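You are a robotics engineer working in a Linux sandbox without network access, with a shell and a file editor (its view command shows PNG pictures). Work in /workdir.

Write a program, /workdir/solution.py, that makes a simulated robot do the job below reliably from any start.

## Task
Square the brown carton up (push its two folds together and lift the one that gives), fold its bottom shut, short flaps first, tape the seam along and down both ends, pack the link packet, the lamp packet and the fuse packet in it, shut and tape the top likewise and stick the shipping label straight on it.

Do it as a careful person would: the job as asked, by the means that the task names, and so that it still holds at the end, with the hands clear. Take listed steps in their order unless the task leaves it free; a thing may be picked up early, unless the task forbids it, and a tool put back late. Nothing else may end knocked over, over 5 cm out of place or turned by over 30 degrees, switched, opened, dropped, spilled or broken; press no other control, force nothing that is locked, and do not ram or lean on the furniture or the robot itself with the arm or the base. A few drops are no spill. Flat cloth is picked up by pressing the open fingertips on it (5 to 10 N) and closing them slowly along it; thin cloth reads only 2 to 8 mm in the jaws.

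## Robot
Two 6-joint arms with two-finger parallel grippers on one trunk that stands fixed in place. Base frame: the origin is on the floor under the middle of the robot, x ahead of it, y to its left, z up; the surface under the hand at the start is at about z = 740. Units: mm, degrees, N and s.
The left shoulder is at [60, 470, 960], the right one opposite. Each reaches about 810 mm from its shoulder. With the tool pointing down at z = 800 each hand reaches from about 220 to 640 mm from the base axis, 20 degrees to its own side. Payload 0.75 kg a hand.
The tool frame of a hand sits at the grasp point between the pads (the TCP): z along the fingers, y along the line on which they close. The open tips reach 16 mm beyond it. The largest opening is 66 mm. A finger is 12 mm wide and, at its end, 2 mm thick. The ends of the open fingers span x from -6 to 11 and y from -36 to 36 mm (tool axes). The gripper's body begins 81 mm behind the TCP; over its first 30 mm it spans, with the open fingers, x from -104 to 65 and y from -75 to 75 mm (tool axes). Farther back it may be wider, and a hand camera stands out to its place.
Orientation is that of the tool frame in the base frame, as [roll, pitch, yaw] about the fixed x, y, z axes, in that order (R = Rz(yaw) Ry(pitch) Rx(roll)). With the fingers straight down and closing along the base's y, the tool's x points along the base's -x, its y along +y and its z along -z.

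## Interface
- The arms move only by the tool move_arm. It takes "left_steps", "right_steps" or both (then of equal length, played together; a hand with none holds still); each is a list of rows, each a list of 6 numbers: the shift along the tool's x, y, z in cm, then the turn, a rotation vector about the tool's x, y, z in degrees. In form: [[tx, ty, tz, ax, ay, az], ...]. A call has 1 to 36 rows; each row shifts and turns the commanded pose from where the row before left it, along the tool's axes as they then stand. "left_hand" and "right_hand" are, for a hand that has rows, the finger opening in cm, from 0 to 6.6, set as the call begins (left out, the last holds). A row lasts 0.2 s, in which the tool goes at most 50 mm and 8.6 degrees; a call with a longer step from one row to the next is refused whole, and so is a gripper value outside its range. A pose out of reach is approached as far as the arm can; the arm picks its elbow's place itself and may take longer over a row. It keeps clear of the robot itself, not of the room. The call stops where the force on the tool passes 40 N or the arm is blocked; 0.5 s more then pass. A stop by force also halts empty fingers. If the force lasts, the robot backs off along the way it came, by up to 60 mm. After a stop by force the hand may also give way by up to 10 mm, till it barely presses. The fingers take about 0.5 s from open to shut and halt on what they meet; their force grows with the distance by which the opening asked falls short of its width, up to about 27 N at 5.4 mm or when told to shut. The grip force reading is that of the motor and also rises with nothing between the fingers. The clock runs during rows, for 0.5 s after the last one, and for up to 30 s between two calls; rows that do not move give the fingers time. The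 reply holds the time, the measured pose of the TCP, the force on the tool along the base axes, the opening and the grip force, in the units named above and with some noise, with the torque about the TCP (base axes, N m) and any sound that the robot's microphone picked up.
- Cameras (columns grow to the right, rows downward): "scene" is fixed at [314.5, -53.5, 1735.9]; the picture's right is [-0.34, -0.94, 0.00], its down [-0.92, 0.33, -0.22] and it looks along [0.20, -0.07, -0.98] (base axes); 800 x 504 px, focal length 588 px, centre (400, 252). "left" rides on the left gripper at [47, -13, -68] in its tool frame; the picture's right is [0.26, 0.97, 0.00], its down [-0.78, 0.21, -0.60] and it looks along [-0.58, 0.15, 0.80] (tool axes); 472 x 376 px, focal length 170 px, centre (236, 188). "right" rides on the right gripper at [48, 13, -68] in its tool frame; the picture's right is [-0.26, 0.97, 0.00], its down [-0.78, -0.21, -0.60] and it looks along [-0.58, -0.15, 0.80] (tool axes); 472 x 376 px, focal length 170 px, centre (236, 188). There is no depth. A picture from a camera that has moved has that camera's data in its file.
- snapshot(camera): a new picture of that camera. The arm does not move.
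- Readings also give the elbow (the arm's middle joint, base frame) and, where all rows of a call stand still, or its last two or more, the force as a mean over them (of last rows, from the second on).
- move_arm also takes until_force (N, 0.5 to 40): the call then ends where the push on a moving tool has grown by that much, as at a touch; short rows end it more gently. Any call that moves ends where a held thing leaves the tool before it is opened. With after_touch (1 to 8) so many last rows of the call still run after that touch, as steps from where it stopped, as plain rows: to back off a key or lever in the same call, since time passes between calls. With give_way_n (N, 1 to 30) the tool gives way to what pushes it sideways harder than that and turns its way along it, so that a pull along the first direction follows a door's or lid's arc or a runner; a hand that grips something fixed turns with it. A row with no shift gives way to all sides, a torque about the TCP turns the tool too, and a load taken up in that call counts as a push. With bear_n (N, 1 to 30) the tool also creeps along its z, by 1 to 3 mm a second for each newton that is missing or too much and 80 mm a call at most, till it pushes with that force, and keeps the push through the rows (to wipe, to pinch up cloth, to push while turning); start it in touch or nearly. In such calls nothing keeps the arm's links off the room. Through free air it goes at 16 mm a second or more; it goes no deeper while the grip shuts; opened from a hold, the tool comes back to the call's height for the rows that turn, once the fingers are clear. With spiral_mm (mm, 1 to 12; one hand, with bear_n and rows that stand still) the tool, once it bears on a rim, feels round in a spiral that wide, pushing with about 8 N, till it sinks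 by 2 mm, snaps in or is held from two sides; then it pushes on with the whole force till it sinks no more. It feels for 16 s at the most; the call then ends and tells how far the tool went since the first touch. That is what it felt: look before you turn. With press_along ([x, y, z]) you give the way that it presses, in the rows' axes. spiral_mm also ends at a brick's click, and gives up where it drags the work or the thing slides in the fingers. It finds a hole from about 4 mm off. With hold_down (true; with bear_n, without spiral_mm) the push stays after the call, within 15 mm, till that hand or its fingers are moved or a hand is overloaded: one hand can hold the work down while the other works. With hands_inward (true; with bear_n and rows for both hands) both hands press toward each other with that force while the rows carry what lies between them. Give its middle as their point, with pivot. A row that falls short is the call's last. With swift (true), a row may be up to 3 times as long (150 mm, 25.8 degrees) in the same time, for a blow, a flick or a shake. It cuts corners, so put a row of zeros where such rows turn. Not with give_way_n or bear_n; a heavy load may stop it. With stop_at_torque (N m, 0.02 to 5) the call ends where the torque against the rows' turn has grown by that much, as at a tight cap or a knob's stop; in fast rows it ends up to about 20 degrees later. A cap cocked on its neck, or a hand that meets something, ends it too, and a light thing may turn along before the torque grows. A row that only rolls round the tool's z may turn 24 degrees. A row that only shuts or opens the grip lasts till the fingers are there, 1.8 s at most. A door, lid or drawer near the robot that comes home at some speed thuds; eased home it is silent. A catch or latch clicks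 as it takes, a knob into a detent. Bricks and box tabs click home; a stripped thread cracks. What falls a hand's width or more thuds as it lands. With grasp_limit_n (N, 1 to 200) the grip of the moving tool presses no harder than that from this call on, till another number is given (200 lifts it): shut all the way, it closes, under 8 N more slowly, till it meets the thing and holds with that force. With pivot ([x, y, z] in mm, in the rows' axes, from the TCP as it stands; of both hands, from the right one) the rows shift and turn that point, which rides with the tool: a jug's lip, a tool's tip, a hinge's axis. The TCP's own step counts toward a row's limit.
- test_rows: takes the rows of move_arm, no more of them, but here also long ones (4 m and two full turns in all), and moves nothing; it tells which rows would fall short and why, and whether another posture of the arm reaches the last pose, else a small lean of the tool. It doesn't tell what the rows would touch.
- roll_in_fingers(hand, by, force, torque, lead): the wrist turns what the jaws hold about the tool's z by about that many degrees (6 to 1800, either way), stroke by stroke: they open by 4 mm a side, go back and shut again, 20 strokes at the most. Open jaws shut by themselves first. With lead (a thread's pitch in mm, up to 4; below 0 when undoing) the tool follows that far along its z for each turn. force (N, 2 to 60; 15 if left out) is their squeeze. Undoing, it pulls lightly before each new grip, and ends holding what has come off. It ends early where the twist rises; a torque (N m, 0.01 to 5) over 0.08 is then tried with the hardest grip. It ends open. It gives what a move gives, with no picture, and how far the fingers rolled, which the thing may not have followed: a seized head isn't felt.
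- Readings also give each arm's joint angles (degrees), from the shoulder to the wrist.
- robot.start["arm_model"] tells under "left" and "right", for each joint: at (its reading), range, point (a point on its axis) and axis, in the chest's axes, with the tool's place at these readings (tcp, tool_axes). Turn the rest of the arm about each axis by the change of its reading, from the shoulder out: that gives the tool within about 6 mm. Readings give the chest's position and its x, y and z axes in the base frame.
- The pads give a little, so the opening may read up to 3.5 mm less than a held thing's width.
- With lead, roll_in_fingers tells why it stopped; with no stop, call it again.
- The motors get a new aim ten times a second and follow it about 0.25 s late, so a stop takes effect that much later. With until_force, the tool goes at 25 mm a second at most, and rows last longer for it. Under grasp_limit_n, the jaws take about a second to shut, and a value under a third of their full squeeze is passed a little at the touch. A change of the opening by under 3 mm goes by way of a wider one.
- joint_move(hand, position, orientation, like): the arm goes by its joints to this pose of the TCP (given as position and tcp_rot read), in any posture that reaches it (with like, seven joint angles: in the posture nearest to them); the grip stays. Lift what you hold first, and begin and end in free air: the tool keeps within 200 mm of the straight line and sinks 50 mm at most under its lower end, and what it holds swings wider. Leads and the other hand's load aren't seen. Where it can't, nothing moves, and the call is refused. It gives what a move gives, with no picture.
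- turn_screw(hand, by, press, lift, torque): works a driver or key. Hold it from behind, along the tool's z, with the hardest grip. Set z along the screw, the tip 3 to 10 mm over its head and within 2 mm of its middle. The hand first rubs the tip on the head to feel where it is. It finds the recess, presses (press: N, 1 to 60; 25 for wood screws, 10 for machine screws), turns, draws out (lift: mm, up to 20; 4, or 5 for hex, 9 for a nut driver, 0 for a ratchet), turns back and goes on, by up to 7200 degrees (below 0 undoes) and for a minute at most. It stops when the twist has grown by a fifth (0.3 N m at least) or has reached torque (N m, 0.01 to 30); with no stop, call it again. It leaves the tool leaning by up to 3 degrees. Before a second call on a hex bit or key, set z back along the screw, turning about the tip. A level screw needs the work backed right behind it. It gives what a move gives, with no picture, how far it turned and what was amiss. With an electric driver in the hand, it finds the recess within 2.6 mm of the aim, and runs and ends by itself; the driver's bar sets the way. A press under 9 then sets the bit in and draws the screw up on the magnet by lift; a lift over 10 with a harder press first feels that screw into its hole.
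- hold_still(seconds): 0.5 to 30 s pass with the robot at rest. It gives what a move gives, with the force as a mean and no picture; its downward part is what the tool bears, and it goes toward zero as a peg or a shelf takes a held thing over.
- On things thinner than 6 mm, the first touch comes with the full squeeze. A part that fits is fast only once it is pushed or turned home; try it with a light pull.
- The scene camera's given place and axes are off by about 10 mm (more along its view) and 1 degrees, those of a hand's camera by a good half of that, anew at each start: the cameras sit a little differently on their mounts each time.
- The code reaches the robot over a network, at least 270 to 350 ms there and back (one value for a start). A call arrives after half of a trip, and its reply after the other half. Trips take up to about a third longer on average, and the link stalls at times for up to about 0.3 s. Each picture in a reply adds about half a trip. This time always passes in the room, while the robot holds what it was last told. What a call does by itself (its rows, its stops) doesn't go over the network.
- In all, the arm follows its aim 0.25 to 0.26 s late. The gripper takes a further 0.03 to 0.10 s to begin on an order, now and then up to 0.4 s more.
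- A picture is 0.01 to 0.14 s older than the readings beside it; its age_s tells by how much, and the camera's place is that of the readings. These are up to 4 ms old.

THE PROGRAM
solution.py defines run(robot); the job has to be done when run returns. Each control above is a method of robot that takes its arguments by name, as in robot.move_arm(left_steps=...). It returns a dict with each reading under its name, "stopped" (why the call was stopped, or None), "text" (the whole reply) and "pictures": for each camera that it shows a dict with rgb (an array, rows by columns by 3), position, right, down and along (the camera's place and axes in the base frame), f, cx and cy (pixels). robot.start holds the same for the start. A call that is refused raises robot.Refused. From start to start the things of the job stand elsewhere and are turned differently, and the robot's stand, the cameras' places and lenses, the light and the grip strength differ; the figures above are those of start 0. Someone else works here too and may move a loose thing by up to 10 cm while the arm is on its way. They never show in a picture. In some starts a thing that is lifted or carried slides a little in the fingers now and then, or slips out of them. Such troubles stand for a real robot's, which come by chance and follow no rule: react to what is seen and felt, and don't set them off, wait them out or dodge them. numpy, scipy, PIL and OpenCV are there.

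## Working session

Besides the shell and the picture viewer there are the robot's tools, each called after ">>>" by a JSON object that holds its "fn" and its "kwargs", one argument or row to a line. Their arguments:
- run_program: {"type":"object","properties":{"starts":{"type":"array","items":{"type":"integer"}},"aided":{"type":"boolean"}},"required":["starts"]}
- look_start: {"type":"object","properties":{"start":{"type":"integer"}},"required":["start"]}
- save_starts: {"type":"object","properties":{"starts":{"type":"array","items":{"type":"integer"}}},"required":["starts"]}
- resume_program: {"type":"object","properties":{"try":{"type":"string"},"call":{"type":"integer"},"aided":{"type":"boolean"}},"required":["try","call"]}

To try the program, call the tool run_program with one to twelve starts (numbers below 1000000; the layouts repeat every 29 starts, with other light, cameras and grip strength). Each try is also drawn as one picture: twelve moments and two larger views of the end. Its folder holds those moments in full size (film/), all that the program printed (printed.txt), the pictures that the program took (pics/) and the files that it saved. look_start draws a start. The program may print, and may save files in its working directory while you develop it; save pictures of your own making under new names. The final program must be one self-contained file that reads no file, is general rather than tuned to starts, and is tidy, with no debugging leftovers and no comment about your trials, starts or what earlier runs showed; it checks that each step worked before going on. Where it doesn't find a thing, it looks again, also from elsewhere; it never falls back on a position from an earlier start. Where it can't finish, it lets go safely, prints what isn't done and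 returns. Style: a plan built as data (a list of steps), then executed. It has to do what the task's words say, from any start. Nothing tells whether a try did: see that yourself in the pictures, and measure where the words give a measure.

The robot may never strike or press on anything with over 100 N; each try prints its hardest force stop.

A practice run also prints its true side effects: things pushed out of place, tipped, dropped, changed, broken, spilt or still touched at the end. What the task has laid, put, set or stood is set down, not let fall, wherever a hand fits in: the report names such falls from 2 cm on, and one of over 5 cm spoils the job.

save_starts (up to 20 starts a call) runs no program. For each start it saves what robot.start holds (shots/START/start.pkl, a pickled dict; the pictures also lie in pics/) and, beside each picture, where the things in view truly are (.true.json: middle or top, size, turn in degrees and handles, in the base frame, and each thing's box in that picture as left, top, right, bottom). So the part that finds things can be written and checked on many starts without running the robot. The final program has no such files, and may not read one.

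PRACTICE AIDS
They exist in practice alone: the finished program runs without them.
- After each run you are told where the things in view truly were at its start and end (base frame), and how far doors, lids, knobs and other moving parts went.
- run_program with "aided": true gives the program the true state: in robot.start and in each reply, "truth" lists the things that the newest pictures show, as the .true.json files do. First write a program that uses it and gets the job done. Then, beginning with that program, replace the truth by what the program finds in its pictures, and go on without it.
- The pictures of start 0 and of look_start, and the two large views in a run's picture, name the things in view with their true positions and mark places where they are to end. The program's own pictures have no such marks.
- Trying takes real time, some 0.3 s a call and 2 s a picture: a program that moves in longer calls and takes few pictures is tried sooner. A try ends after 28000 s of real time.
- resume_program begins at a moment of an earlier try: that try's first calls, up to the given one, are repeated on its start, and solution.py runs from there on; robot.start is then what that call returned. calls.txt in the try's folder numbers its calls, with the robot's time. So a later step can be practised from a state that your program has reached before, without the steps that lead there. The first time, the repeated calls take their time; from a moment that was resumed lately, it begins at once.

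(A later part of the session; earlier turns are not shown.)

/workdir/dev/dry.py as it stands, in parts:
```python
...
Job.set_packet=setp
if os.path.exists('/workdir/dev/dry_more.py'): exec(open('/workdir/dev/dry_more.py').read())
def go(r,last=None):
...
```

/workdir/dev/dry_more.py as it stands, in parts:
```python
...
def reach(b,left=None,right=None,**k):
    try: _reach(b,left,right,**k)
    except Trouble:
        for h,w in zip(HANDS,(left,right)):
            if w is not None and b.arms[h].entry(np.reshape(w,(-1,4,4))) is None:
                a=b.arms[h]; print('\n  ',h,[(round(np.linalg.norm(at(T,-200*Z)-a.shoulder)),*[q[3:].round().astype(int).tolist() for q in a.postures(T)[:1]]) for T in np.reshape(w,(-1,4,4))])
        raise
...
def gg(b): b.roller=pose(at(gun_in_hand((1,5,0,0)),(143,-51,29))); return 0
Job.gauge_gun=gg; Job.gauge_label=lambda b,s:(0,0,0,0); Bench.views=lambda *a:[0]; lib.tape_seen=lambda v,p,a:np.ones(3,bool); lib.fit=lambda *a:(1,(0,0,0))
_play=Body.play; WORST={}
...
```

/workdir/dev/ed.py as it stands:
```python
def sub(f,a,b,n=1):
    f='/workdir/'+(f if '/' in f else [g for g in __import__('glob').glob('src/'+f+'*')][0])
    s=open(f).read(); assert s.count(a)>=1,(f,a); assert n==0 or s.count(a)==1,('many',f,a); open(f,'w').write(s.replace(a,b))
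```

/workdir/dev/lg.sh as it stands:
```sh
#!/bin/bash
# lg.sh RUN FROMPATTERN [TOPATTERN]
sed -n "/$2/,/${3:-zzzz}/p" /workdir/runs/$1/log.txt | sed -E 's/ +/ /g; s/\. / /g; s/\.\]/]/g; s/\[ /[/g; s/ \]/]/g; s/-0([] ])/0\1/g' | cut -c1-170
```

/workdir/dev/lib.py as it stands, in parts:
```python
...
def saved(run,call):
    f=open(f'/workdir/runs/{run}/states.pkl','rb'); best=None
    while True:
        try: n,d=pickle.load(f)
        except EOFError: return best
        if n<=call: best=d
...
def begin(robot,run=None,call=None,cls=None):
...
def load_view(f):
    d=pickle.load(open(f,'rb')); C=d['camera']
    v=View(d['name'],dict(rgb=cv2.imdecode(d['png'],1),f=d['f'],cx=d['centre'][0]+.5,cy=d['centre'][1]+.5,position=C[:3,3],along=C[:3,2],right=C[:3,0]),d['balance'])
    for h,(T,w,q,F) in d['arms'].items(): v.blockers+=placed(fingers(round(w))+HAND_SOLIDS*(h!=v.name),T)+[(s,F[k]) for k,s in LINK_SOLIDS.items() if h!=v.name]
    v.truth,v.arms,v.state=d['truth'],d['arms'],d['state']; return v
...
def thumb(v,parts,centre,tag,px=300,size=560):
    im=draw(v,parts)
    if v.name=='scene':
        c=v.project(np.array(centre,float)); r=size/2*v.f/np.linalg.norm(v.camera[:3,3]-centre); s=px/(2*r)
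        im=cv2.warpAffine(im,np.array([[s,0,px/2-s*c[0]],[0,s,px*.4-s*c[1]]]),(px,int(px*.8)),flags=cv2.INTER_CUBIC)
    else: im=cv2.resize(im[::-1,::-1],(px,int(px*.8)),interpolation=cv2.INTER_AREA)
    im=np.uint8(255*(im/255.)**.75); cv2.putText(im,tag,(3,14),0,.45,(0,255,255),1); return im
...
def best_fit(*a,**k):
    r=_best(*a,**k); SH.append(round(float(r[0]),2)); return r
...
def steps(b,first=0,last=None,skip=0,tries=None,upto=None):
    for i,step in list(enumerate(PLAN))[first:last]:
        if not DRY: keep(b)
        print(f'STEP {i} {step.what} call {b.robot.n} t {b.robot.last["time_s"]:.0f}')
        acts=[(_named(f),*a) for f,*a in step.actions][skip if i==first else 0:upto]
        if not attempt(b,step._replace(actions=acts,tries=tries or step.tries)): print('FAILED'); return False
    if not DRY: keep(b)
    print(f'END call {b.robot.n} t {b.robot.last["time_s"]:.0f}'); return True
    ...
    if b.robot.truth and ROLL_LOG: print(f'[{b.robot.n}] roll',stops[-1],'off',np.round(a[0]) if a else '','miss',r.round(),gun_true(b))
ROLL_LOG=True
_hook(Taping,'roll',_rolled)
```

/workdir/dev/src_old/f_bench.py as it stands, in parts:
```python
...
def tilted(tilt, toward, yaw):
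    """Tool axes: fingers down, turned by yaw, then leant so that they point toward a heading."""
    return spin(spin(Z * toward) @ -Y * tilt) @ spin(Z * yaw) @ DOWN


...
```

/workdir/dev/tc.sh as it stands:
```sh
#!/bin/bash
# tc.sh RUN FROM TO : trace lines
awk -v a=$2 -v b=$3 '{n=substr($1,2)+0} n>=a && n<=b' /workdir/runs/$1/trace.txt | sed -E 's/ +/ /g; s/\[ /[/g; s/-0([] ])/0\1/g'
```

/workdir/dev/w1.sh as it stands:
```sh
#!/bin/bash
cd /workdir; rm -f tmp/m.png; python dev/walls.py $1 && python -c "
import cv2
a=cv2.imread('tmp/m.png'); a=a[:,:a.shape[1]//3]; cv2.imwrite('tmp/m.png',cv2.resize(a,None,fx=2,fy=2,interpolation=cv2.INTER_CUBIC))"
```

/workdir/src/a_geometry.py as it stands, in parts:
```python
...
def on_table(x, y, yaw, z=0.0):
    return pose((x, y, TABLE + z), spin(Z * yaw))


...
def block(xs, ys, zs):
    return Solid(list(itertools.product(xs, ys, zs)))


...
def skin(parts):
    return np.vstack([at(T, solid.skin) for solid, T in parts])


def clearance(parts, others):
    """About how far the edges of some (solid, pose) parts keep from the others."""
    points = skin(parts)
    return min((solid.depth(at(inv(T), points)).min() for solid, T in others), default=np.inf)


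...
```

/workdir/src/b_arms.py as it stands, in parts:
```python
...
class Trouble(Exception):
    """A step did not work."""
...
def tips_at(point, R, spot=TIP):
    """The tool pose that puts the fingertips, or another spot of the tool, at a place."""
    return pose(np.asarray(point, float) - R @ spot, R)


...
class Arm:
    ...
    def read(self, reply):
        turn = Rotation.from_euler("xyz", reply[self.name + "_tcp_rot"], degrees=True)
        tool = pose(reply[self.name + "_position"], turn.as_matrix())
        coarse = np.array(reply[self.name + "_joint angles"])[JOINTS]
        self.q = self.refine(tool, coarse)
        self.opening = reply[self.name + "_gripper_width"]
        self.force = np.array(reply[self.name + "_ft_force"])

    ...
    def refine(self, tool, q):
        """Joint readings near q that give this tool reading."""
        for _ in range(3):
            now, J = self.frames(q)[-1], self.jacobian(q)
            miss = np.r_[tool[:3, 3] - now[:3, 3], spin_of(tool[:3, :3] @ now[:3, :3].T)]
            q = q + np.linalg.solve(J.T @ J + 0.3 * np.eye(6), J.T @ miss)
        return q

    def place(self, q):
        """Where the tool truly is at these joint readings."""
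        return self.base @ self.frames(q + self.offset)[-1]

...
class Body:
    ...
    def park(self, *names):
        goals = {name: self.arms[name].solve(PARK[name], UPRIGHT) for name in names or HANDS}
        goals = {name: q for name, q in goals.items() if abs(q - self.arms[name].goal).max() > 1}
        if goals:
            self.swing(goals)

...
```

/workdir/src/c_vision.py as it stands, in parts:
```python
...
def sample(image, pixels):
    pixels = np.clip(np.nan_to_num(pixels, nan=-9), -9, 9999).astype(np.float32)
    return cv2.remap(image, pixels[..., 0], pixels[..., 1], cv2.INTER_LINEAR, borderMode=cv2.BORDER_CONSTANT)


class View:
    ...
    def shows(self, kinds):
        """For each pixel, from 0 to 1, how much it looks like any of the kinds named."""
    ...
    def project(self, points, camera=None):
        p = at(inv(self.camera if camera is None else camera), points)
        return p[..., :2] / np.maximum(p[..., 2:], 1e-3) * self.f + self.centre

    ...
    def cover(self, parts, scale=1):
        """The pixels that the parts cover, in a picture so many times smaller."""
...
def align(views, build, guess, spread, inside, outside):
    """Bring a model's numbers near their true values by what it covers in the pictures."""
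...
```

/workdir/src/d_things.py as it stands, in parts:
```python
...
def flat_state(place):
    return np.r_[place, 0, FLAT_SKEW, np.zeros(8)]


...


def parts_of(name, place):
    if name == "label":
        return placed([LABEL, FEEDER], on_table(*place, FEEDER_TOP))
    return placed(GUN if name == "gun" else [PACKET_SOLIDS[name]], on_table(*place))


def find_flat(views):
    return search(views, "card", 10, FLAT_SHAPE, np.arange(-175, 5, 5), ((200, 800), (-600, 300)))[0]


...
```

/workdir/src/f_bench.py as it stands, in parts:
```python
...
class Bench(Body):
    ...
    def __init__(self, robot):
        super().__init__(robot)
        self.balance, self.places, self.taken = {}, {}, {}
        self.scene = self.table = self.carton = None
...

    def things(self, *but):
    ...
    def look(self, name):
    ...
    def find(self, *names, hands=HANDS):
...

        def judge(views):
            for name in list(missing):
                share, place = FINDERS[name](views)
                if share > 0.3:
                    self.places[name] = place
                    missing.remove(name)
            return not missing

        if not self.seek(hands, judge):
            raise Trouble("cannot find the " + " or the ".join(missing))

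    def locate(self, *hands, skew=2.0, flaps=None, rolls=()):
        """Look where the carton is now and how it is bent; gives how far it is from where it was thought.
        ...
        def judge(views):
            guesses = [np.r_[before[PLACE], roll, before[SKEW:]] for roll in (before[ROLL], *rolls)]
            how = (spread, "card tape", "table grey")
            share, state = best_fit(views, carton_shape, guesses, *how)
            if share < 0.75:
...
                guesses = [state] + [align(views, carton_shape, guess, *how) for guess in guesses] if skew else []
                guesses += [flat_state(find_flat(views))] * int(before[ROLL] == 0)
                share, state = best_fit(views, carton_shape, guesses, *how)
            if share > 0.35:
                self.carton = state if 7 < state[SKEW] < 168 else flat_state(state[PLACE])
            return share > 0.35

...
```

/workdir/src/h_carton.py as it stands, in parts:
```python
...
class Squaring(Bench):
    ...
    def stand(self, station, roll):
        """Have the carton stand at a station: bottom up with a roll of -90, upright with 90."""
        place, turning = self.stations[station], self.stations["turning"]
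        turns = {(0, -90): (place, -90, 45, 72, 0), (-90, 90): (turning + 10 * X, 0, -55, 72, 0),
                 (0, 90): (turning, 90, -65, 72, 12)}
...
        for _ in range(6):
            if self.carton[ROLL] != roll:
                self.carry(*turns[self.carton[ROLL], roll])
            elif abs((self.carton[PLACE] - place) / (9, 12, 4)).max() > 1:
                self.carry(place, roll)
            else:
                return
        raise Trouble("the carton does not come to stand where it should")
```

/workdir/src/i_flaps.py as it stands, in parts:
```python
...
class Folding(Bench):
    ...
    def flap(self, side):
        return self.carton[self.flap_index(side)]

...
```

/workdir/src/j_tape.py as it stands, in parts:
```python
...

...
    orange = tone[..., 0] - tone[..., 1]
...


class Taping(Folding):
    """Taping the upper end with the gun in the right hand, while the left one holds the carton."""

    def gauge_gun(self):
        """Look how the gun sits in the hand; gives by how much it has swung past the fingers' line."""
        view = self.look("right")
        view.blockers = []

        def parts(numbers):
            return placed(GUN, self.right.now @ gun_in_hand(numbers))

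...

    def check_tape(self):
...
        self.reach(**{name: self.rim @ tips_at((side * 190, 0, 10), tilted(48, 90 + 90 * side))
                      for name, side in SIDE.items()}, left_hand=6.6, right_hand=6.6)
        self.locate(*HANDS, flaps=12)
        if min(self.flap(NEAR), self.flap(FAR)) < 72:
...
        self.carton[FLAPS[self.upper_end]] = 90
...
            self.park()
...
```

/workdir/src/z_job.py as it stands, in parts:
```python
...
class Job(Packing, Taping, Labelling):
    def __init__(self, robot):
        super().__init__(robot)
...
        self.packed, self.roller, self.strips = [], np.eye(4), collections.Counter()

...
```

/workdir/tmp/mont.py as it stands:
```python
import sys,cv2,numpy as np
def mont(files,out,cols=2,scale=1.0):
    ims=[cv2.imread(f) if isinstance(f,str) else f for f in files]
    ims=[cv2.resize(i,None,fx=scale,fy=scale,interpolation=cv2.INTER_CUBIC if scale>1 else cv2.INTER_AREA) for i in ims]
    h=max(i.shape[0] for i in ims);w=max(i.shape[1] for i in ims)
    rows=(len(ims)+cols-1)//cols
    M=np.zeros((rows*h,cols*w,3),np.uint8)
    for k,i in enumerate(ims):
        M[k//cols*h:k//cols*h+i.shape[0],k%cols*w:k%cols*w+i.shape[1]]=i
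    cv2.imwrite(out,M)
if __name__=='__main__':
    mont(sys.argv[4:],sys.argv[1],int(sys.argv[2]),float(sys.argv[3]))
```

```bash
cd /workdir; python - <<'E'
import sys; sys.path.insert(0,'dev')
from ed import sub
s=open('src/j_tape.py').read()
a=s.index('def tape_seen'); b=s.index('class Taping')
s=s[:a]+'''def tape_seen(view, rim, points):
    """For each point in the rim's frame, whether the picture shows it more orange than the card to both sides."""
    across = np.outer((-10, 0, 10, -50, -42, -34, 34, 42, 50), Y)
    tone = sample(cv2.GaussianBlur(view.tone, (0, 0), 1.2), view.project(at(rim, np.array(points)[:, None] + across)))
    orange = tone[..., 0] - tone[..., 1]
    card = np.median(orange[:, 3:], 1)
    return (np.median(orange[:, :3], 1) > card + 0.16) & (card > 0.65)


'''+s[b:]
a=s.index('    def check_tape')
s=s[:a]+'''    def check_tape(self):
        """Each hand looks at its end wall; the seam may show in any picture."""
        self.reach(**{name: self.rim @ tips_at((side * 190, 0, 10), tilted(48, 90 + 90 * side))
                      for name, side in SIDE.items()}, left_hand=6.6, right_hand=6.6)
        self.locate(*HANDS, flaps=12)
        if min(self.flap(NEAR), self.flap(FAR)) < 72:
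            raise Trouble("the flaps have come open")
        self.carton[FLAPS[self.upper_end]] = 90
        views, depths = self.views(*HANDS), (11, 26, 46)[:3 if self.strips[self.upper_end] < 2 else 2]
        for view in views[1:]:
            if not tape_seen(view, self.rim, [(SIDE[view.name] * (LONG / 2 + CARD), 0, -d) for d in depths]).all():
                raise Trouble(f"tape is missing on the {view.name} end")
        seam = np.linspace((-90, 0, CARD), (90, 0, CARD), 10)
        seen = np.any([tape_seen(view, self.rim, seam) for view in views], 0)
        if not seen.all():
            self.park()
            if not (seen | tape_seen(self.look("scene"), self.rim, seam)).all():
                raise Trouble("tape is missing along the seam")


'''
open('src/j_tape.py','w').write(s)
s=open('src/f_bench.py').read()
a=s.index('        def judge(views):\n            guesses'); b=s.index('            if share > 0.35:')
s=s[:a]+'''        def judge(views):
            guesses = [np.r_[before[PLACE], roll, before[SKEW:]] for roll in (before[ROLL], *rolls)]
            how = (spread, "card tape", "table grey")
            share, state = best_fit(views, carton_shape, guesses, *how)
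            if share < 0.75:
                if self.upper_end in self.creased and flaps:
                    guesses += [with_flaps(before, self.upper_end, angle) for angle in (15, 50, 90)]
                guesses = [state] + [align(views, carton_shape, guess, *how) for guess in guesses] if skew else []
                guesses += [flat_state(find_flat(views))] * int(before[ROLL] == 0)
                share, state = best_fit(views, carton_shape, guesses, *how)
'''+s[b:]
s=s.replace("        self.surveys = 0\n","        self.surveys, self.creased = 0, set()\n")
open('src/f_bench.py','w').write(s)
sub('z',"self.stations, self.squeezes, self.creased = {}, 0, set()","self.stations, self.squeezes = {}, 0")
sub('d','''def parts_of(''','''def with_flaps(state, end, angle):
    """The state with one end's long flaps at an angle and its short ones folded in."""
    state = state.copy()
    state[FLAPS[end]] = angle, max(angle, 75), angle, max(angle, 75)
    return state


def parts_of(''')
sub('h',"self.locate(*HANDS, rolls={0, self.carton[ROLL] or roll} - {self.carton[ROLL]})","self.locate(*HANDS, flaps=12, rolls={0, self.carton[ROLL] or roll} - {self.carton[ROLL]})")
sub('dev/dry_more.py',"Bench.views=lambda *a:[]; lib.tape_seen=lambda v,p,a:np.ones(3)","Bench.views=lambda *a:[0]; lib.tape_seen=lambda v,p,a:np.ones(3,bool)")
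E
(for k in 0 5 6 7 8 9 13; do V=1 python dev/dry.py 20 $k > tmp/dry$k.txt 2>&1 & done; wait); for k in 0 5 6 7 8 9 13; do sed -E 's/ +/ /g' tmp/dry$k.txt | cut -c1-420; done
```

```text
0 [298.5 274.6 0.1] link l 0 [553. 225. 0.] fuse l 0 [433. 225. 0.] lamp r 59 [321. 205. 0.] lamp l 0 [343. 225. 90.] route stick_label:78 32 -7
 ok 256 calls 717 s cpu 31 [[365.0, -150.0], [389.0, -160.0], [381.0, -192.0], [359.0, -5.0]]
 push_folds:129 lthings -0, push_folds:132 lthings -0, overbend:149 lthings -0, catch_shorts:100 lreach -2, fold_longs:115 lreach -2, fold_near:141 lreach -4, fold_near:143 lreach -3, fold_near:144 lreach -2, lay_tape:130 arms -6, lay_tape:130 rreach -9, g:141 arms -23, g:141 lreach -4, g:141 rreach -7, lay_tape:138 arms -23, lay_tape:138 lreach -2, lay_tape:139 arms -22, lay_tape:139 lreach -6, lay_tape:141 lreach -
5 [200.4 277.2 -0.5] lamp l 0 [366. 226. -1.] fuse r 38 [246. 207. -1.] fuse l 0 [244. 227. 89.] link r 14 [244. 147. 89.] FAIL lay the packets aside there is no way to move the packets aside ['make_room:79', 'next_shift:68']
6 [244.4 324.2 -0.2] link l 0 [266. 274. -0.] lamp l 0 [346. 274. -0.] fuse l 0 [426. 273. -0.] route stick_label:78 32 -3
 ok 247 calls 687 s cpu 31 [[365.0, -150.0], [385.0, -160.0], [355.0, -178.0], [355.0, -5.0]]
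 push_folds:129 lthings -0, push_folds:132 lthings -0, overbend:149 lthings -0, lay_tape:130 rreach -3, g:141 rreach -3, g:141 arms -23, lay_tape:138 arms -23, lay_tape:139 arms -23, withdraw:428 lreach -4, lay_tape:141 lthings -4, g:141 lthings -4, withdraw:422 lthings -4, withdraw:428 lthings -4
7 [292.2 272.3 -0.1] link l 0 [474. 222. -0.] lamp l 20 [554. 222. -0.] fuse l 0 [337. 222. 90.] route stick_label:78 32 -4
 ok 255 calls 719 s cpu 31 [[365.0, -150.0], [385.0, -160.0], [374.0, -189.0], [355.0, -5.0], [374.0, -189.0]]
 set_packet:111 lreach -2, set_packet:114 lreach -3, push_folds:129 lthings -0, push_folds:132 lthings -0, overbend:149 lthings -0, lay_tape:130 arms -3, lay_tape:130 rreach -8, g:141 arms -23, g:141 rreach -6, lay_tape:138 arms -23, lay_tape:139 arms -22, lay_tape:139 lreach -2, lay_tape:141 lreach -1, withdraw:428 lreach -4
8 [296.6 276.2 0. ] link l 0 [447. 226. 0.] lamp l 20 [527. 226. 0.] fuse l 20 [607. 226. 180.] route stick_label:78 32 -6
 ok 246 calls 689 s cpu 30 [[365.0, -150.0], [387.0, -160.0], [379.0, -191.0], [357.0, -5.0]]
 push_folds:129 lthings -0, push_folds:132 lthings -0, overbend:149 lthings -0, catch_shorts:100 lreach -0, fold_longs:115 lreach -0, fold_near:141 lreach -2, fold_near:143 lreach -2, fold_near:144 lreach -1, lay_tape:130 arms -6, lay_tape:130 rreach -9, g:141 arms -23, g:141 lreach -2, g:141 rreach -7, lay_tape:138 arms -23, lay_tape:138 lreach -1, lay_tape:139 arms -22, lay_tape:139 lreach -5, lay_tape:141 lreach -
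9 [244.9 324.5 -0.2] lamp l 0 [267. 274. -0.] route stick_label:78 32 -9
 ok 227 calls 648 s cpu 30 [[350.0, -150.0], [385.0, -160.0], [355.0, -178.0], [355.0, -5.0]]
 push_folds:129 lthings -0, push_folds:132 lthings -0, overbend:149 lthings -0, lay_tape:130 rreach -3, g:141 rreach -3, g:141 arms -23, lay_tape:138 arms -23, lay_tape:139 arms -23, withdraw:428 lreach -4, carry:205 lthings -1, lay_tape:141 lthings -4, g:141 lthings -4, withdraw:422 lthings -4, withdraw:428 lthings -4
13 [200. 273.7 -0.3] link l 0 [462. 222. -0.] lamp l 0 [244. 223. 90.] fuse l 0 [356. 223. 90.] ok 246 calls 695 s cpu 28 [[340.0, -150.0], [385.0, -160.0], [355.0, -178.0], [355.0, -5.0]]
 pick_packet:94 lreach -7, pick_packet:96 lreach -5, pick_packet:97 lreach -4, pick_packet:101 lreach -9, push_folds:129 lthings -0, push_folds:132 lthings -0, overbend:149 lthings -0, lay_tape:130 rreach -3, g:141 rreach -3, g:141 arms -23, lay_tape:138 arms -23, lay_tape:139 arms -23, withdraw:428 lreach -4, carry:205 lthings -2, lay_tape:141 lthings -4, g:141 lthings -4, withdraw:422 lthings -4, withdraw:428 lthin
```

```bash
cd /workdir; python - <<'E'
import sys; sys.path.insert(0,'dev')
from ed import sub
sub('g',"(along + turn / 4, across, 0)","(along + turn / 4, across + turn / 5, 0)")
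sub('h',"abs(place[1] + 150) / 2","abs(place[1] + 160) / 2")
E
nproc; (for k in 0 1 4 5 6 7 8 9 10 12 13 14 15 16 17 18; do python dev/dry.py 3 $k > tmp/dry$k.txt 2>&1 & done; wait); for k in 0 1 4 5 6 7 8 9 10 12 13 14 15 16 17 18; do sed -E 's/\[[^]]*\]//g; s/ +/ /g; s/calls.*//' tmp/dry$k.txt | tr '\n' ' ' | cut -c1-200; echo; done | grep .
```

```text
2
0 link l 0 fuse l 0 lamp r 50 lamp l 0 ok 67  
1 link l 20 lamp l 20 fuse l 0 ok 58  
4 fuse l 0 link r 50 link l 0 ok 57  
5 lamp l 0 fuse r 38 fuse l 20 link r 24 link l 0 ok 77  
6 link l 0 fuse l 0 ok 48  
7 link l 0 lamp l 20 fuse l 0 ok 57  
8 link l 0 lamp l 20 fuse l 0 ok 57  
9 lamp l 0 ok 38  
10 link l 0 lamp l 20 ok 48  
12 link l 0 lamp l 0 fuse l 0 ok 57  
13 link l 0 lamp l 0 fuse l 0 ok 57  
14 link l 0 lamp l 0 fuse l 0 ok 57  
15 link l 20 fuse l 0 lamp r 40 lamp l 0 ok 67  
16 link l 0 lamp l 20 fuse l 0 ok 57  
17 link l 20 lamp l 0 fuse l 0 ok 57  
18 link l 0 ok 38  
```

```bash
cd /workdir; sed -i 's/^ROLL_LOG=True/ROLL_LOG=True/' dev/lib.py; cat > solution.py <<'E'
import sys; sys.path.insert(0,'/workdir/dev')
from lib import *
def run(robot):
    b=begin(robot,'052_start9',259)
    for a in b.arms.values(): a.habits[:,2]=0; a.habits[:,1]=-1
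    b.carton[FLAPS[-1]]=90
    steps(b,4,tries=2)
E
tail -2 runs/052_start9/calls.txt
```

```text
258 468.5 s snapshot
259 469.0 s snapshot
```

>>> {"fn": "resume_program", "kwargs": {
  "try": "052_start9",
  "call": 259,
  "aided": true
}}

```text
start 9: the program ran to its end; ended at 932 s after 268 calls; force stops 1, the hardest at 49 N; side effects: none; picture: runs/054_start9/film.png
truly, at the start (base frame, mm): brown carton middle [415.0, -190.0, 742.0], turned -20.0 degrees; link packet middle [493.0, 200.0, 757.0], turned 118.0 degrees; brown carton inside top [400.0, -230.0, 813.0], turned -20.0 degrees; lamp packet middle [379.0, 19.0, 759.0], turned 14.0 degrees; fuse packet middle [360.0, 242.0, 755.0], turned 156.0 degrees; shipping label middle [550.0, 69.0, 815.0], turned -117.0 degrees; brown carton left wall middle [386.0, -180.0, 748.0], turned to 2.0 degrees (shut 90.0, open 0.0); brown carton left bottom flap middle [359.0, -255.0, 748.0], turned to 0.0 degrees (shut 90.0, open 0.0); brown carton front bottom flap middle [386.0, -269.0, 742.0], turned to 0.0 degrees (shut 90.0, open 0.0); brown carton left top flap middle [414.0, -105.0, 748.0], turned to 0.0 degrees (shut 90.0, open 0.0); brown carton front top flap middle [444.0, -112.0, 742.0], turned to 0.0 degrees (shut 90.0, open 0.0); brown carton back wall middle [546.0, -239.0, 751.0], turned to 178.0 degrees (shut 90.0, open 0.0); brown carton back bottom flap middle [517.0, -318.0, 751.0], turned to 0.0 degrees (shut 90.0, open 0.0); brown carton back top flap middle [575.0, -160.0, 751.0], turned to 0.0 degrees (shut 90.0, open 0.0); label feeder middle [579.0, 54.0, 777.0], turned -117.0 degrees; red tape gun middle [502.0, -490.0, 769.0], turned 5.0 degrees
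truly, at the end (base frame, mm): brown carton middle [435.0, -170.0, 790.0], turned -91.0 degrees; fuse packet middle [339.0, 275.0, 755.0], turned -179.0 degrees; shipping label middle [550.0, 69.0, 815.0], turned -117.0 degrees; red tape gun middle [514.0, -485.0, 769.0], turned 6.0 degrees; brown carton right wall middle [361.0, -272.0, 790.0], turned to 88.3 degrees (shut 90.0, open 0.0); brown carton right top flap middle [361.0, -236.0, 834.0], turned to 89.9 degrees (shut 90.0, open 0.0); brown carton back top flap middle [327.0, -171.0, 838.0], turned to 90.1 degrees (shut 90.0, open 0.0); brown carton front top flap middle [399.0, -169.0, 838.0], turned to 90.2 degrees (shut 90.0, open 0.0)
truly, parts that move: brown carton left wall turns from 90 (shut) to 0 (open) degrees: 2 at the start, 2 to 89.1 on the way, 88.3 at the end; brown carton left bottom flap turns from 90 (shut) to 0 (open) degrees: 0 at the start, 0 to 90 on the way, 89.6 at the end; brown carton front bottom flap turns from 90 (shut) to 0 (open) degrees: 0 at the start, 0 to 90.3 on the way, 90 at the end; brown carton left top flap turns from 90 (shut) to 0 (open) degrees: 0 at the start, 0 to 112.4 on the way, 89.9 at the end; brown carton front top flap turns from 90 (shut) to 0 (open) degrees: 0 at the start, -2.8 to 90.3 on the way, 90.2 at the end; brown carton back wall turns from 90 (shut) to 0 (open) degrees: 178 at the start, 90.9 to 178 on the way, 91.7 at the end; brown carton back bottom flap turns from 90 (shut) to 0 (open) degrees: 0 at the start, 0 to 90.3 on the way, 90 at the end; brown carton back top flap turns from 90 (shut) to 0 (open) degrees: 0 at the start, 0 to 90.3 on the way, 90.1 at the end
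```

```bash
cd /workdir; dev/lg.sh 054_start9 STEP | head -90
```

```text
STEP 4 turn it over call 259 t 469
DO stand packing 90 call 259 t 469
[262] loc stand:216 [358 -182 -90 -90 88] 0.77 err [-0.9 -2.1 -0.7 0.1 0.3] fl [90 90 90 90] [91 121]
[268] loc carry:197 [358 -183 -89 -90 86] 0.73 err [-1.4 -2.7 0.2 -0.1 -0.9] fl [90 90 90 90] [91 121]
[278] loc carry:209 [397 -162 -89 0 87] 0.76 err [-1.6 -2 0.3 -0.2 -0.3] fl [0 0 1 0] [0 2]
[282] loc carry:197 [397 -163 -89 0 88] 0.68 err [-1.6 -2.5 0.1 -0.1 0.3] fl [0 0 1 0] [0 2]
[293] loc carry:209 [388 -160 -92 90 88] 0.85 err [-1.4 -2.5 0.4 0.5 0.7] fl [1 0 1 0] [1 3]
[297] loc carry:197 [388 -160 -92 90 87] 0.71 err [-1.3 -2.6 0 0.2 0.2] fl [1 0 1 0] [1 3]
[308] loc carry:209 [358 -6 -93 90 88] 0.69 err [-0.4 -2 -0.1 0.5 0.2] fl [1 0 1 0] [1 1]
STEP 5 pack the link packet call 308 t 554
DO stand packing 90 call 308 t 554
[311] loc stand:216 [359 -6 -93 90 88] 0.69 err [-0.3 -2 -0.2 0.5 0.2] fl [1 0 1 0] [1 -1]
DO pack link call 311 t 554
[317] find link[493 199 -62] lamp[265 276 0] fuse[360 241 -25] [0.98, 0.48, 0.88]
[320] find fuse[360 241 -25] [0.99]
[334] find link[493 199 -62] lamp[265 276 -1] fuse[339 274 1] [0.98, 0.49, 0.76]
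[337] find link[493 198 -62] [1.0]
[343] loc pack:146 [358 -6 -93 90 88] 0.93 err [-0.7 -2.4 0 0.4 0.4] fl [1 0 1 0] [1 -1]
[346] loc pack:149 [358 -6 -94 90 87] 0.76 err [-0.5 -1.7 -0.6 0.4 -0.3] fl [1 0 1 0] [1 -1]
STEP 6 pack the lamp packet call 352 t 623
DO stand packing 90 call 352 t 623
[355] loc stand:216 [360 -6 -94 90 87] 0.88 err [-0.6 -2.3 -0.6 0.4 0] fl [1 0 1 0] [2 -1]
DO pack lamp call 355 t 623
[361] find lamp[265 276 -1] fuse[338 274 1] [0.48, 0.77]
[364] find lamp[266 276 -1] [0.49]
[369] loc pack:146 [360 -7 -93 90 88] 0.94 err [-0.4 -2.7 0.1 0.4 0.8] fl [1 2 1 0] [2 -1]
[372] loc pack:149 [359 -6 -94 90 87] 0.81 err [-0.7 -2.3 -0.6 0.4 0.1] fl [1 0 1 0] [2 -1]
STEP 7 pack the fuse packet call 378 t 662
DO stand packing 90 call 378 t 662
[381] loc stand:216 [360 -6 -94 90 87] 0.89 err [-0.6 -2.3 -0.4 0.5 0.1] fl [1 0 1 0] [2 -1]
DO pack fuse call 381 t 662
STEP 8 shut and tape its top call 384 t 670
DO stand taping 90 call 384 t 670
[387] loc stand:216 [359 -6 -93 90 88] 0.82 err [-1 -2.4 0.1 0.5 0.3] fl [1 0 1 0] [1 -1]
[391] loc carry:197 [359 -6 -94 90 87] 0.69 err [-1.2 -1.6 -0.3 0.3 -0.1] fl [1 0 1 0] [1 -1]
[400] loc carry:209 [360 -178 -93 90 87] 0.71 err [-1.9 -2.1 -0.5 0.3 -0.1] fl [1 0 1 0] [1 0]
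DO fold_shorts call 400 t 693
[403] loc fold_shorts:64 [360 -178 -93 90 87] 0.72 err [-1.9 -2.1 -0.5 0.3 -0.1] fl [1 0 1 0] [1 -1]
DO fold_longs call 406 t 706
[409] loc catch_shorts:91 [360 -177 -94 90 87] 0.84 err [-1.2 -2.2 0.1 0.4 0] fl [1 61 1 59] [1 2]
[425] loc fold_near:134 [355 -181 -97 90 89] 0.9 err [-2.1 -1.6 -0.1 0.4 0.5] fl [90 90 20 90] [93 21] !-2.6,2.1
[437] loc fold_near:147 [358 -180 -95 90 89] 0.95 err [-2.4 -1.5 0.5 0 0.5] fl [89 90 90 90] [93 90] !-2.3,1.7
DO take_gun call 437 t 762
[440] find gun[507 -487 6] [0.66]
[446] gun _gun:190 roller [-55.1 -34 235.7] swing -14.6 w21.8 err [-0.4 -2.7 0.8] true swing -13.
[448] gun _gun:190 roller [-0.4 -34 245.3] swing -0.9 w21.8 err [1 -2.3 2.5] true swing -0.6
DO lay_tape call 448 t 783
[450] gun _gun:190 roller [2.5 -34 244.6] swing 0.0 w21.8 err [2.3 -0.3 3.4] true swing -0.8
[452] gun _gun:190 roller [0.6 -34 245] swing -0.8 w21.8 err [0.6 -2.8 3.5] true swing -0.8
[453] roll (-128, -55, 9, 0, 0, 0) off miss [3 0 -3] roller [-120 -4 -52] lean 7 side 0 nom [-125 0 -58] w21.8 F[-7 -9 -8] c[360 -178 -95]
 [456] heard: rip
[456] roll (-114, -55, 5, 0, 9.5, 32) off [0 0 0] miss [-3 -1 -3] roller [-116 -6 -57] lean 13 side -1 nom [-85 -1 -60] w23.6 F[9 21 0] c[360 -178 -95]
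 [458] heard: snap, rip, rip, rip
[458] roll (-82, 14, 20, 90, 12, 28) off [-3 0 0] miss [-1 -1 -2] roller [-93 10 12] lean 26 side -1 nom [-60 0 2] w22.8 F[5 5 4] c[346 -188 -94]
 [465] heard: snap, rip, rip, rip, rip
[466] roll (126, -11, 85, 180, 0, 0) off miss [1 4 -4] roller [119 -9 -17] lean 83 side -6 nom [127 4 -15] w21.8 F[-4 4 -1] c[346 -189 -94]
 [468] heard: rip
[468] roll (111, -14, 85, 180, 9.5, -25) off [0 0 0] miss [-5 1 -4] roller [115 -9 -17] lean 78 side -2 nom [104 1 7] w22.8 F[3 -6 -9] c[345 -177 -92]
 [470] heard: rip, snap, rip
[470] roll (111, -59, 84, 180, 9.5, -25) off [-5 0 0] miss [-2 1 -2] roller [114 -11 -60] lean 77 side -2 nom [101 1 -36] w22.8 F[-1 -5 -1] c[345 -175 -91]
 [472] heard: snap
[472] roll (220, 40, 35, 180, 0, -20) off miss [2 2 2] roller [234 -15 46] lean 29 side -3 nom [206 2 53] w22.8 F[-2 0 -8] c[345 -175 -91]
DO put_gun_back call 475 t 846
[481] find gun[512 -487 6] [0.66]
DO check_tape call 481 t 858
[485] loc check_tape:152 [343 -177 -91 90 88] 0.78 err [-2.1 -2.2 0.1 0 0.2] fl [90 90 90 90] [128 95]
 at ['check_tape:165'] 490
Trying to shut and tape its top: tape is missing along the seam.
DO stand taping 90 call 496 t 885
[499] loc stand:216 [343 -177 -92 90 89] 0.91 err [-2.2 -1.5 -0.4 -0.1 0.4] fl [90 90 90 90] [90 90] !-2.1,2.5
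[503] loc carry:197 [344 -177 -92 90 88] 0.65 err [-1.9 -2.4 -0.2 0 -0.1] fl [90 90 90 90] [90 90] !-2.1,2.3
[514] loc carry:209 [347 -179 -92 90 88] 0.68 err [-2.1 -2.2 -0.2 0.1 -0.1] fl [90 90 90 90] [92 91] !-2.3,2.4
DO fold_shorts call 514 t 907
[517] loc fold_shorts:64 [348 -179 -92 90 88] 0.73 err [-1.9 -2.5 -0.2 0.1 0] fl [90 90 90 90] [127 101] !-2.3,2.4
DO fold_longs call 517 t 907
 [520] stopped in row 1 (right hand): the force on the tool passed its limit at 49 N (the readings are from after the stop); the commanded pose is now the measured one
 at ['fold_longs:112', 'settle:418', 'stay:398', 'play:395'] 520
Trying to shut and tape its top: a move was stopped: stopped in row 1 (right hand): the force on the tool passed its limit at 49 N (the readings are from after the stop);
FAILED
```

```bash
cd /workdir; dev/tc.sh 054_start9 431 472 | cut -c1-150; dev/w1.sh 054_start9; python - <<'E'
import sys; sys.path.insert(0,'/workdir/dev')
from lib import *
a=cv2.imread('/workdir/tmp/m.png'); ims=[]
for f in sorted(glob.glob('/workdir/runs/054_start9/v*.pkl')):
    n=int(f.split('/v')[-1][:3])
    if n in(351,352,377,378): v=load_view(f); ims.append(thumb(v,[],(358,-6,800),f[-14:],300,330))
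im=np.hstack(ims); a=np.pad(a,((0,0),(0,im.shape[1]-a.shape[1]),(0,0))); cv2.imwrite('/workdir/tmp/m.png',np.vstack([a,im]))
E
```

```text
[431] settle:418 l [364 -160 864] e[-6 -5 2] F[1 -14 -1] w0 
[432] settle:418 l [367 -156 862] e[-3 -1 0] F[2 -14 -2] w0 
[433] fold_near:143 l [371 -152 845] e[1 3 -1] F[-2 3 9] w0 
[434] fold_near:144 l [371 -152 845] e[1 3 -1] F[-2 2 19] w0 r [378 -190 845] e[0 -1 0] F[-1 0 -2] w0 
[435] fold_near:145 r [338 -329 929] e[1 1 -1] F[4 2 -2] w66 
[438] take_gun:65 r [423 -512 888] e[0 2 0] F[-5 1 0] w66 
[441] take_gun:67 r [424 -513 840] e[2 0 2] F[1 -1 2] w66 
[442] take_gun:68 r [424 -513 764] e[1 0 1] F[2 0 2] w50 
[443] take_gun:70 r [423 -513 763] e[1 0 0] F[-1 0 -1] w22 
[444] take_gun:75 r [547 -500 988] e[-1 0 -7] F[2 0 -8] w22 
[445] take_gun:78 r [534 -500 1031] e[-1 -1 -9] F[2 1 -7] w22 
[447] take_gun:78 r [536 -499 1031] e[1 1 -9] F[8 -1 -3] w22 
[449] lay_tape:127 r [358 -411 1107] e[1 -2 -4] F[6 -2 -2] w22 
[451] lay_tape:130 r [365 -55 1012] e[0 -1 -4] F[-7 -8 -8] w22 
[453] roll:111 l [373 -152 845] e[3 3 -1] F[1 -3 14] w0 r [368 -56 781] e[-1 -3 -3] F[-7 -9 -8] w22 
[455] settle:418 r [366 -53 783] e[-2 -1 -2] F[-2 -2 -8] w22 
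[456] roll:111 l [374 -150 845] e[4 5 -1] F[-1 -14 16] w0 r [364 -95 779] e[0 3 -3] F[9 21 0] w24 rip
[458] roll:111 l [356 -161 845] e[-13 -6 -1] F[-2 -6 11] w0 r [362 -121 842] e[-1 1 -2] F[5 5 4] w23 snap, rip, rip, rip
[460] lay_tape:138 l [364 -157 846] e[-6 -2 0] F[-1 -3 -4] w0 
[461] lay_tape:139 l [318 -142 849] e[8 6 -11] F[3 -11 -5] w0 
[462] settle:418 l [316 -144 861] e[6 5 1] F[1 -7 -4] w0 
[463] settle:418 l [311 -148 862] e[1 0 2] F[1 -7 -2] w0 
[464] lay_tape:141 l [309 -149 843] e[-1 0 0] F[-1 2 15] w0 
[466] roll:111 l [309 -149 843] e[-1 -1 0] F[0 0 9] w0 r [351 -307 825] e[4 -1 -4] F[-4 4 -1] w22 
[468] roll:111 l [294 -157 843] e[-16 -8 0] F[1 -4 6] w0 r [350 -284 847] e[1 5 -4] F[3 -6 -9] w23 rip
[470] roll:111 l [295 -156 843] e[-15 -8 0] F[0 -3 9] w0 r [350 -281 803] e[2 2 -2] F[-1 -5 -1] w23 rip, snap, rip
[472] roll:111 l [295 -153 843] e[-15 -5 0] F[-1 2 9] w0 r [342 -385 893] e[1 -2 2] F[-2 0 -8] w23 snap
```

View /workdir/tmp/m.png

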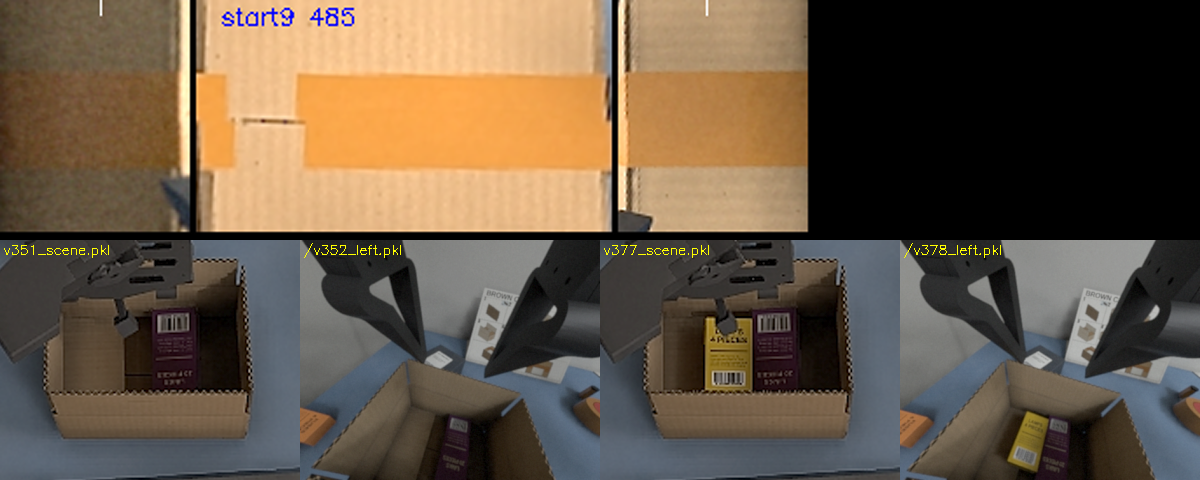

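```bash
cd /workdir; cat > tmp/t5.py <<'E'
import sys; sys.path.insert(0,'/workdir/dev')
from lib import *
names='f1 f2 rail wrist housing camera upper fore fore2'.split()
for n in (456,468):
    d=saved('054_start9',n); a=d['arms']['left']; print(n,a.q,'cmd-q',a.refine(a.told,a.refine(a.told,a.q))-a.q,'bent',a.bent,'trim',a.trim,'sag',a.sag(a.q))
    for nm,p in list(zip(names,a.parts(a.q)))[2:6]:
        s=skin([p]); print('  ',nm,s.min(0).round(),s.max(0).round(),[round(clearance([p],[(F,np.eye(4))])) for F in FURNITURE[:2]])
print(a.habits.T)
E
python tmp/t5.py | sed -E 's/ +/ /g'; dev/tc.sh 052_start9 220 243 | cut -c1-150 | sed -n '1,7p;12,14p'; ls runs/054_start9/film | tr '\n' ' '; sed -n '456p;468p' runs/054_start9/calls.txt
```

```text
456 [ 75.9 59.8 53.2 -72.9 51.7 -143.8] cmd-q [-2.7 0.8 1.7 1.1 0.4 -0. ] bent [-2. 1.7 1.3 2.1 0.4 -0.2] trim [-1. -0.2 1.1 0.2 0.2 0.2] sag [ 0. 1.4 0.6 0.4 -0. 0.1]
 rail [ 223. -163. 817.] [335. -67. 972.] [77, 63]
 wrist [ 152. -143. 864.] [288. -37. 987.] [124, 36]
 housing [213. -61. 822.] [305. 37. 926.] [82, 53]
 camera [ 259. -185. 871.] [ 316. -138. 937.] [131, 99]
468 [ 81.8 56. 53.7 -56.3 55.9 -153.2] cmd-q [ 0.6 -0.7 0.8 0.5 -0. 0.2] bent [ 1.7 1.4 0.7 1.6 -0.6 -0.2] trim [ 0.1 -0.5 0.5 0. -0. -0.1] sag [ 0. 1.4 0.6 0.3 -0. 0.1]
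 rail [ 148. -168. 840.] [275. -79. 984.] [100, -1]
 wrist [ 95. -150. 887.] [ 224. -49. 1021.] [147, 27]
 housing [145. -66. 849.] [237. 28. 954.] [109, 12]
 camera [ 191. -193. 885.] [ 251. -149. 950.] [145, 43]
[[ 0.1 0.8 0.4 0.1 0.2 0.2]
 [-1. -1.1 -0.9 -1. -1. -0.9]
 [-0. -0. 0.1 -0. -0. 0. ]]
[220] roll:121 l [370 -155 913] e[5 4 -1] F[-2 7 12] w0 r [367 -122 911] e[0 -1 -7] F[8 7 5] w23 
[222] run:10 l [371 -158 920] e[6 1 6] F[1 -10 0] w0 
[223] run:11 l [321 -149 923] e[12 6 -5] F[1 -2 -5] w0 
[224] settle:394 l [311 -155 933] e[3 0 5] F[0 -2 -3] w0 
[225] settle:394 l [310 -155 925] e[1 0 -3] F[2 -15 -2] w0 
[226] run:13 l [308 -155 912] e[-1 0 1] F[0 -1 17] w0 
[227] roll:121 l [307 -155 912] e[-1 0 1] F[1 -7 14] w0 r [364 -156 908] e[-2 -4 -4] F[6 3 6] w23 rip
[237] roll:121 l [307 -155 912] e[-2 0 1] F[0 2 12] w0 r [363 -309 894] e[2 0 -1] F[-4 4 -3] w22 
[239] roll:121 l [298 -160 912] e[-10 -5 1] F[0 10 11] w0 r [360 -290 916] e[-2 6 1] F[3 -7 -7] w23 rip
[241] roll:121 l [298 -160 912] e[-10 -5 1] F[3 -10 13] w0 r [361 -289 877] e[-1 7 3] F[0 -5 -2] w23 rip
00_368s.png 01_482s.png 02_537s.png 03_592s.png 04_631s.png 05_652s.png 06_694s.png 07_763s.png 08_833s.png 09_875s.png 10_892s.png 11_932s.png 456 797.8 s move_arm
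468 832.8 s move_arm
```

```bash
cd /workdir; cat > tmp/t5.py <<'E'
import sys; sys.path.insert(0,'/workdir/dev')
from lib import *
ims=[]
for f in sorted(glob.glob('/workdir/runs/054_start9/v*.pkl')):
    n=int(f.split('/v')[-1][:3])
    if n in(313,314,351,352,357,358,377,378,383,384):
        view=load_view(f); T=on_table(*view.state[PLACE])
        floor = [(block((-85, 85), (-55, 55), (30, 70)), T)]; mouth = [(block((-100, 100), (-70, 70), (170, 171)), T)]
        distance = np.linalg.norm(view.camera[:3, 3] - T[:3, 3]); M=view.cover(floor) * view.cover(mouth)
        print(n,view.name,[(round((view.shows(k)*M).sum()*(distance/view.f)**2),round((view.shows(k)*M*(view.tone[...,2]>-0.6)).sum()*(distance/view.f)**2)) for k in PACKETS],
          [np.percentile(view.tone[...,2][view.shows(k)*M>.5],[10,50,90]).round(2) for k in PACKETS if (view.shows(k)*M>.5).sum()>50])
E
python tmp/t5.py
```

```text
313 scene [(0, 0), (0, 0), (2594, 0)] [array([-1.5, -1.2, -1. ])]
314 left [(0, 0), (0, 0), (0, 0)] []
351 scene [(1814, 0), (0, 0), (1287, 0)] [array([-1.4, -1.2, -1. ]), array([-1.5, -1.4, -1.3])]
352 left [(4462, 1), (9, 0), (2350, 0)] [array([-1.5, -1.3, -1.1]), array([-1.5, -1.4, -1.3])]
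357 scene [(2041, 3), (0, 0), (1275, 0)] [array([-1.4, -1.1, -0.9]), array([-1.4, -1.3, -1.2])]
358 left [(0, 0), (0, 0), (0, 0)] []
377 scene [(1806, 0), (3297, 3262), (1311, 1)] [array([-1.4, -1.2, -1. ]), array([-0.2,  0. ,  0.2]), array([-1.4, -1.3, -1.1])]
378 left [(4332, 0), (10237, 9162), (1725, 0)] [array([-1.5, -1.3, -1.1]), array([-0.6, -0.1,  0.2]), array([-1.5, -1.4, -1.2])]
383 scene [(1978, 0), (3779, 3727), (908, 4)] [array([-1.4, -1.1, -0.9]), array([-0.2,  0.1,  0.3]), array([-1.3, -1.2, -1.1])]
384 left [(0, 0), (0, 0), (0, 0)] []
```

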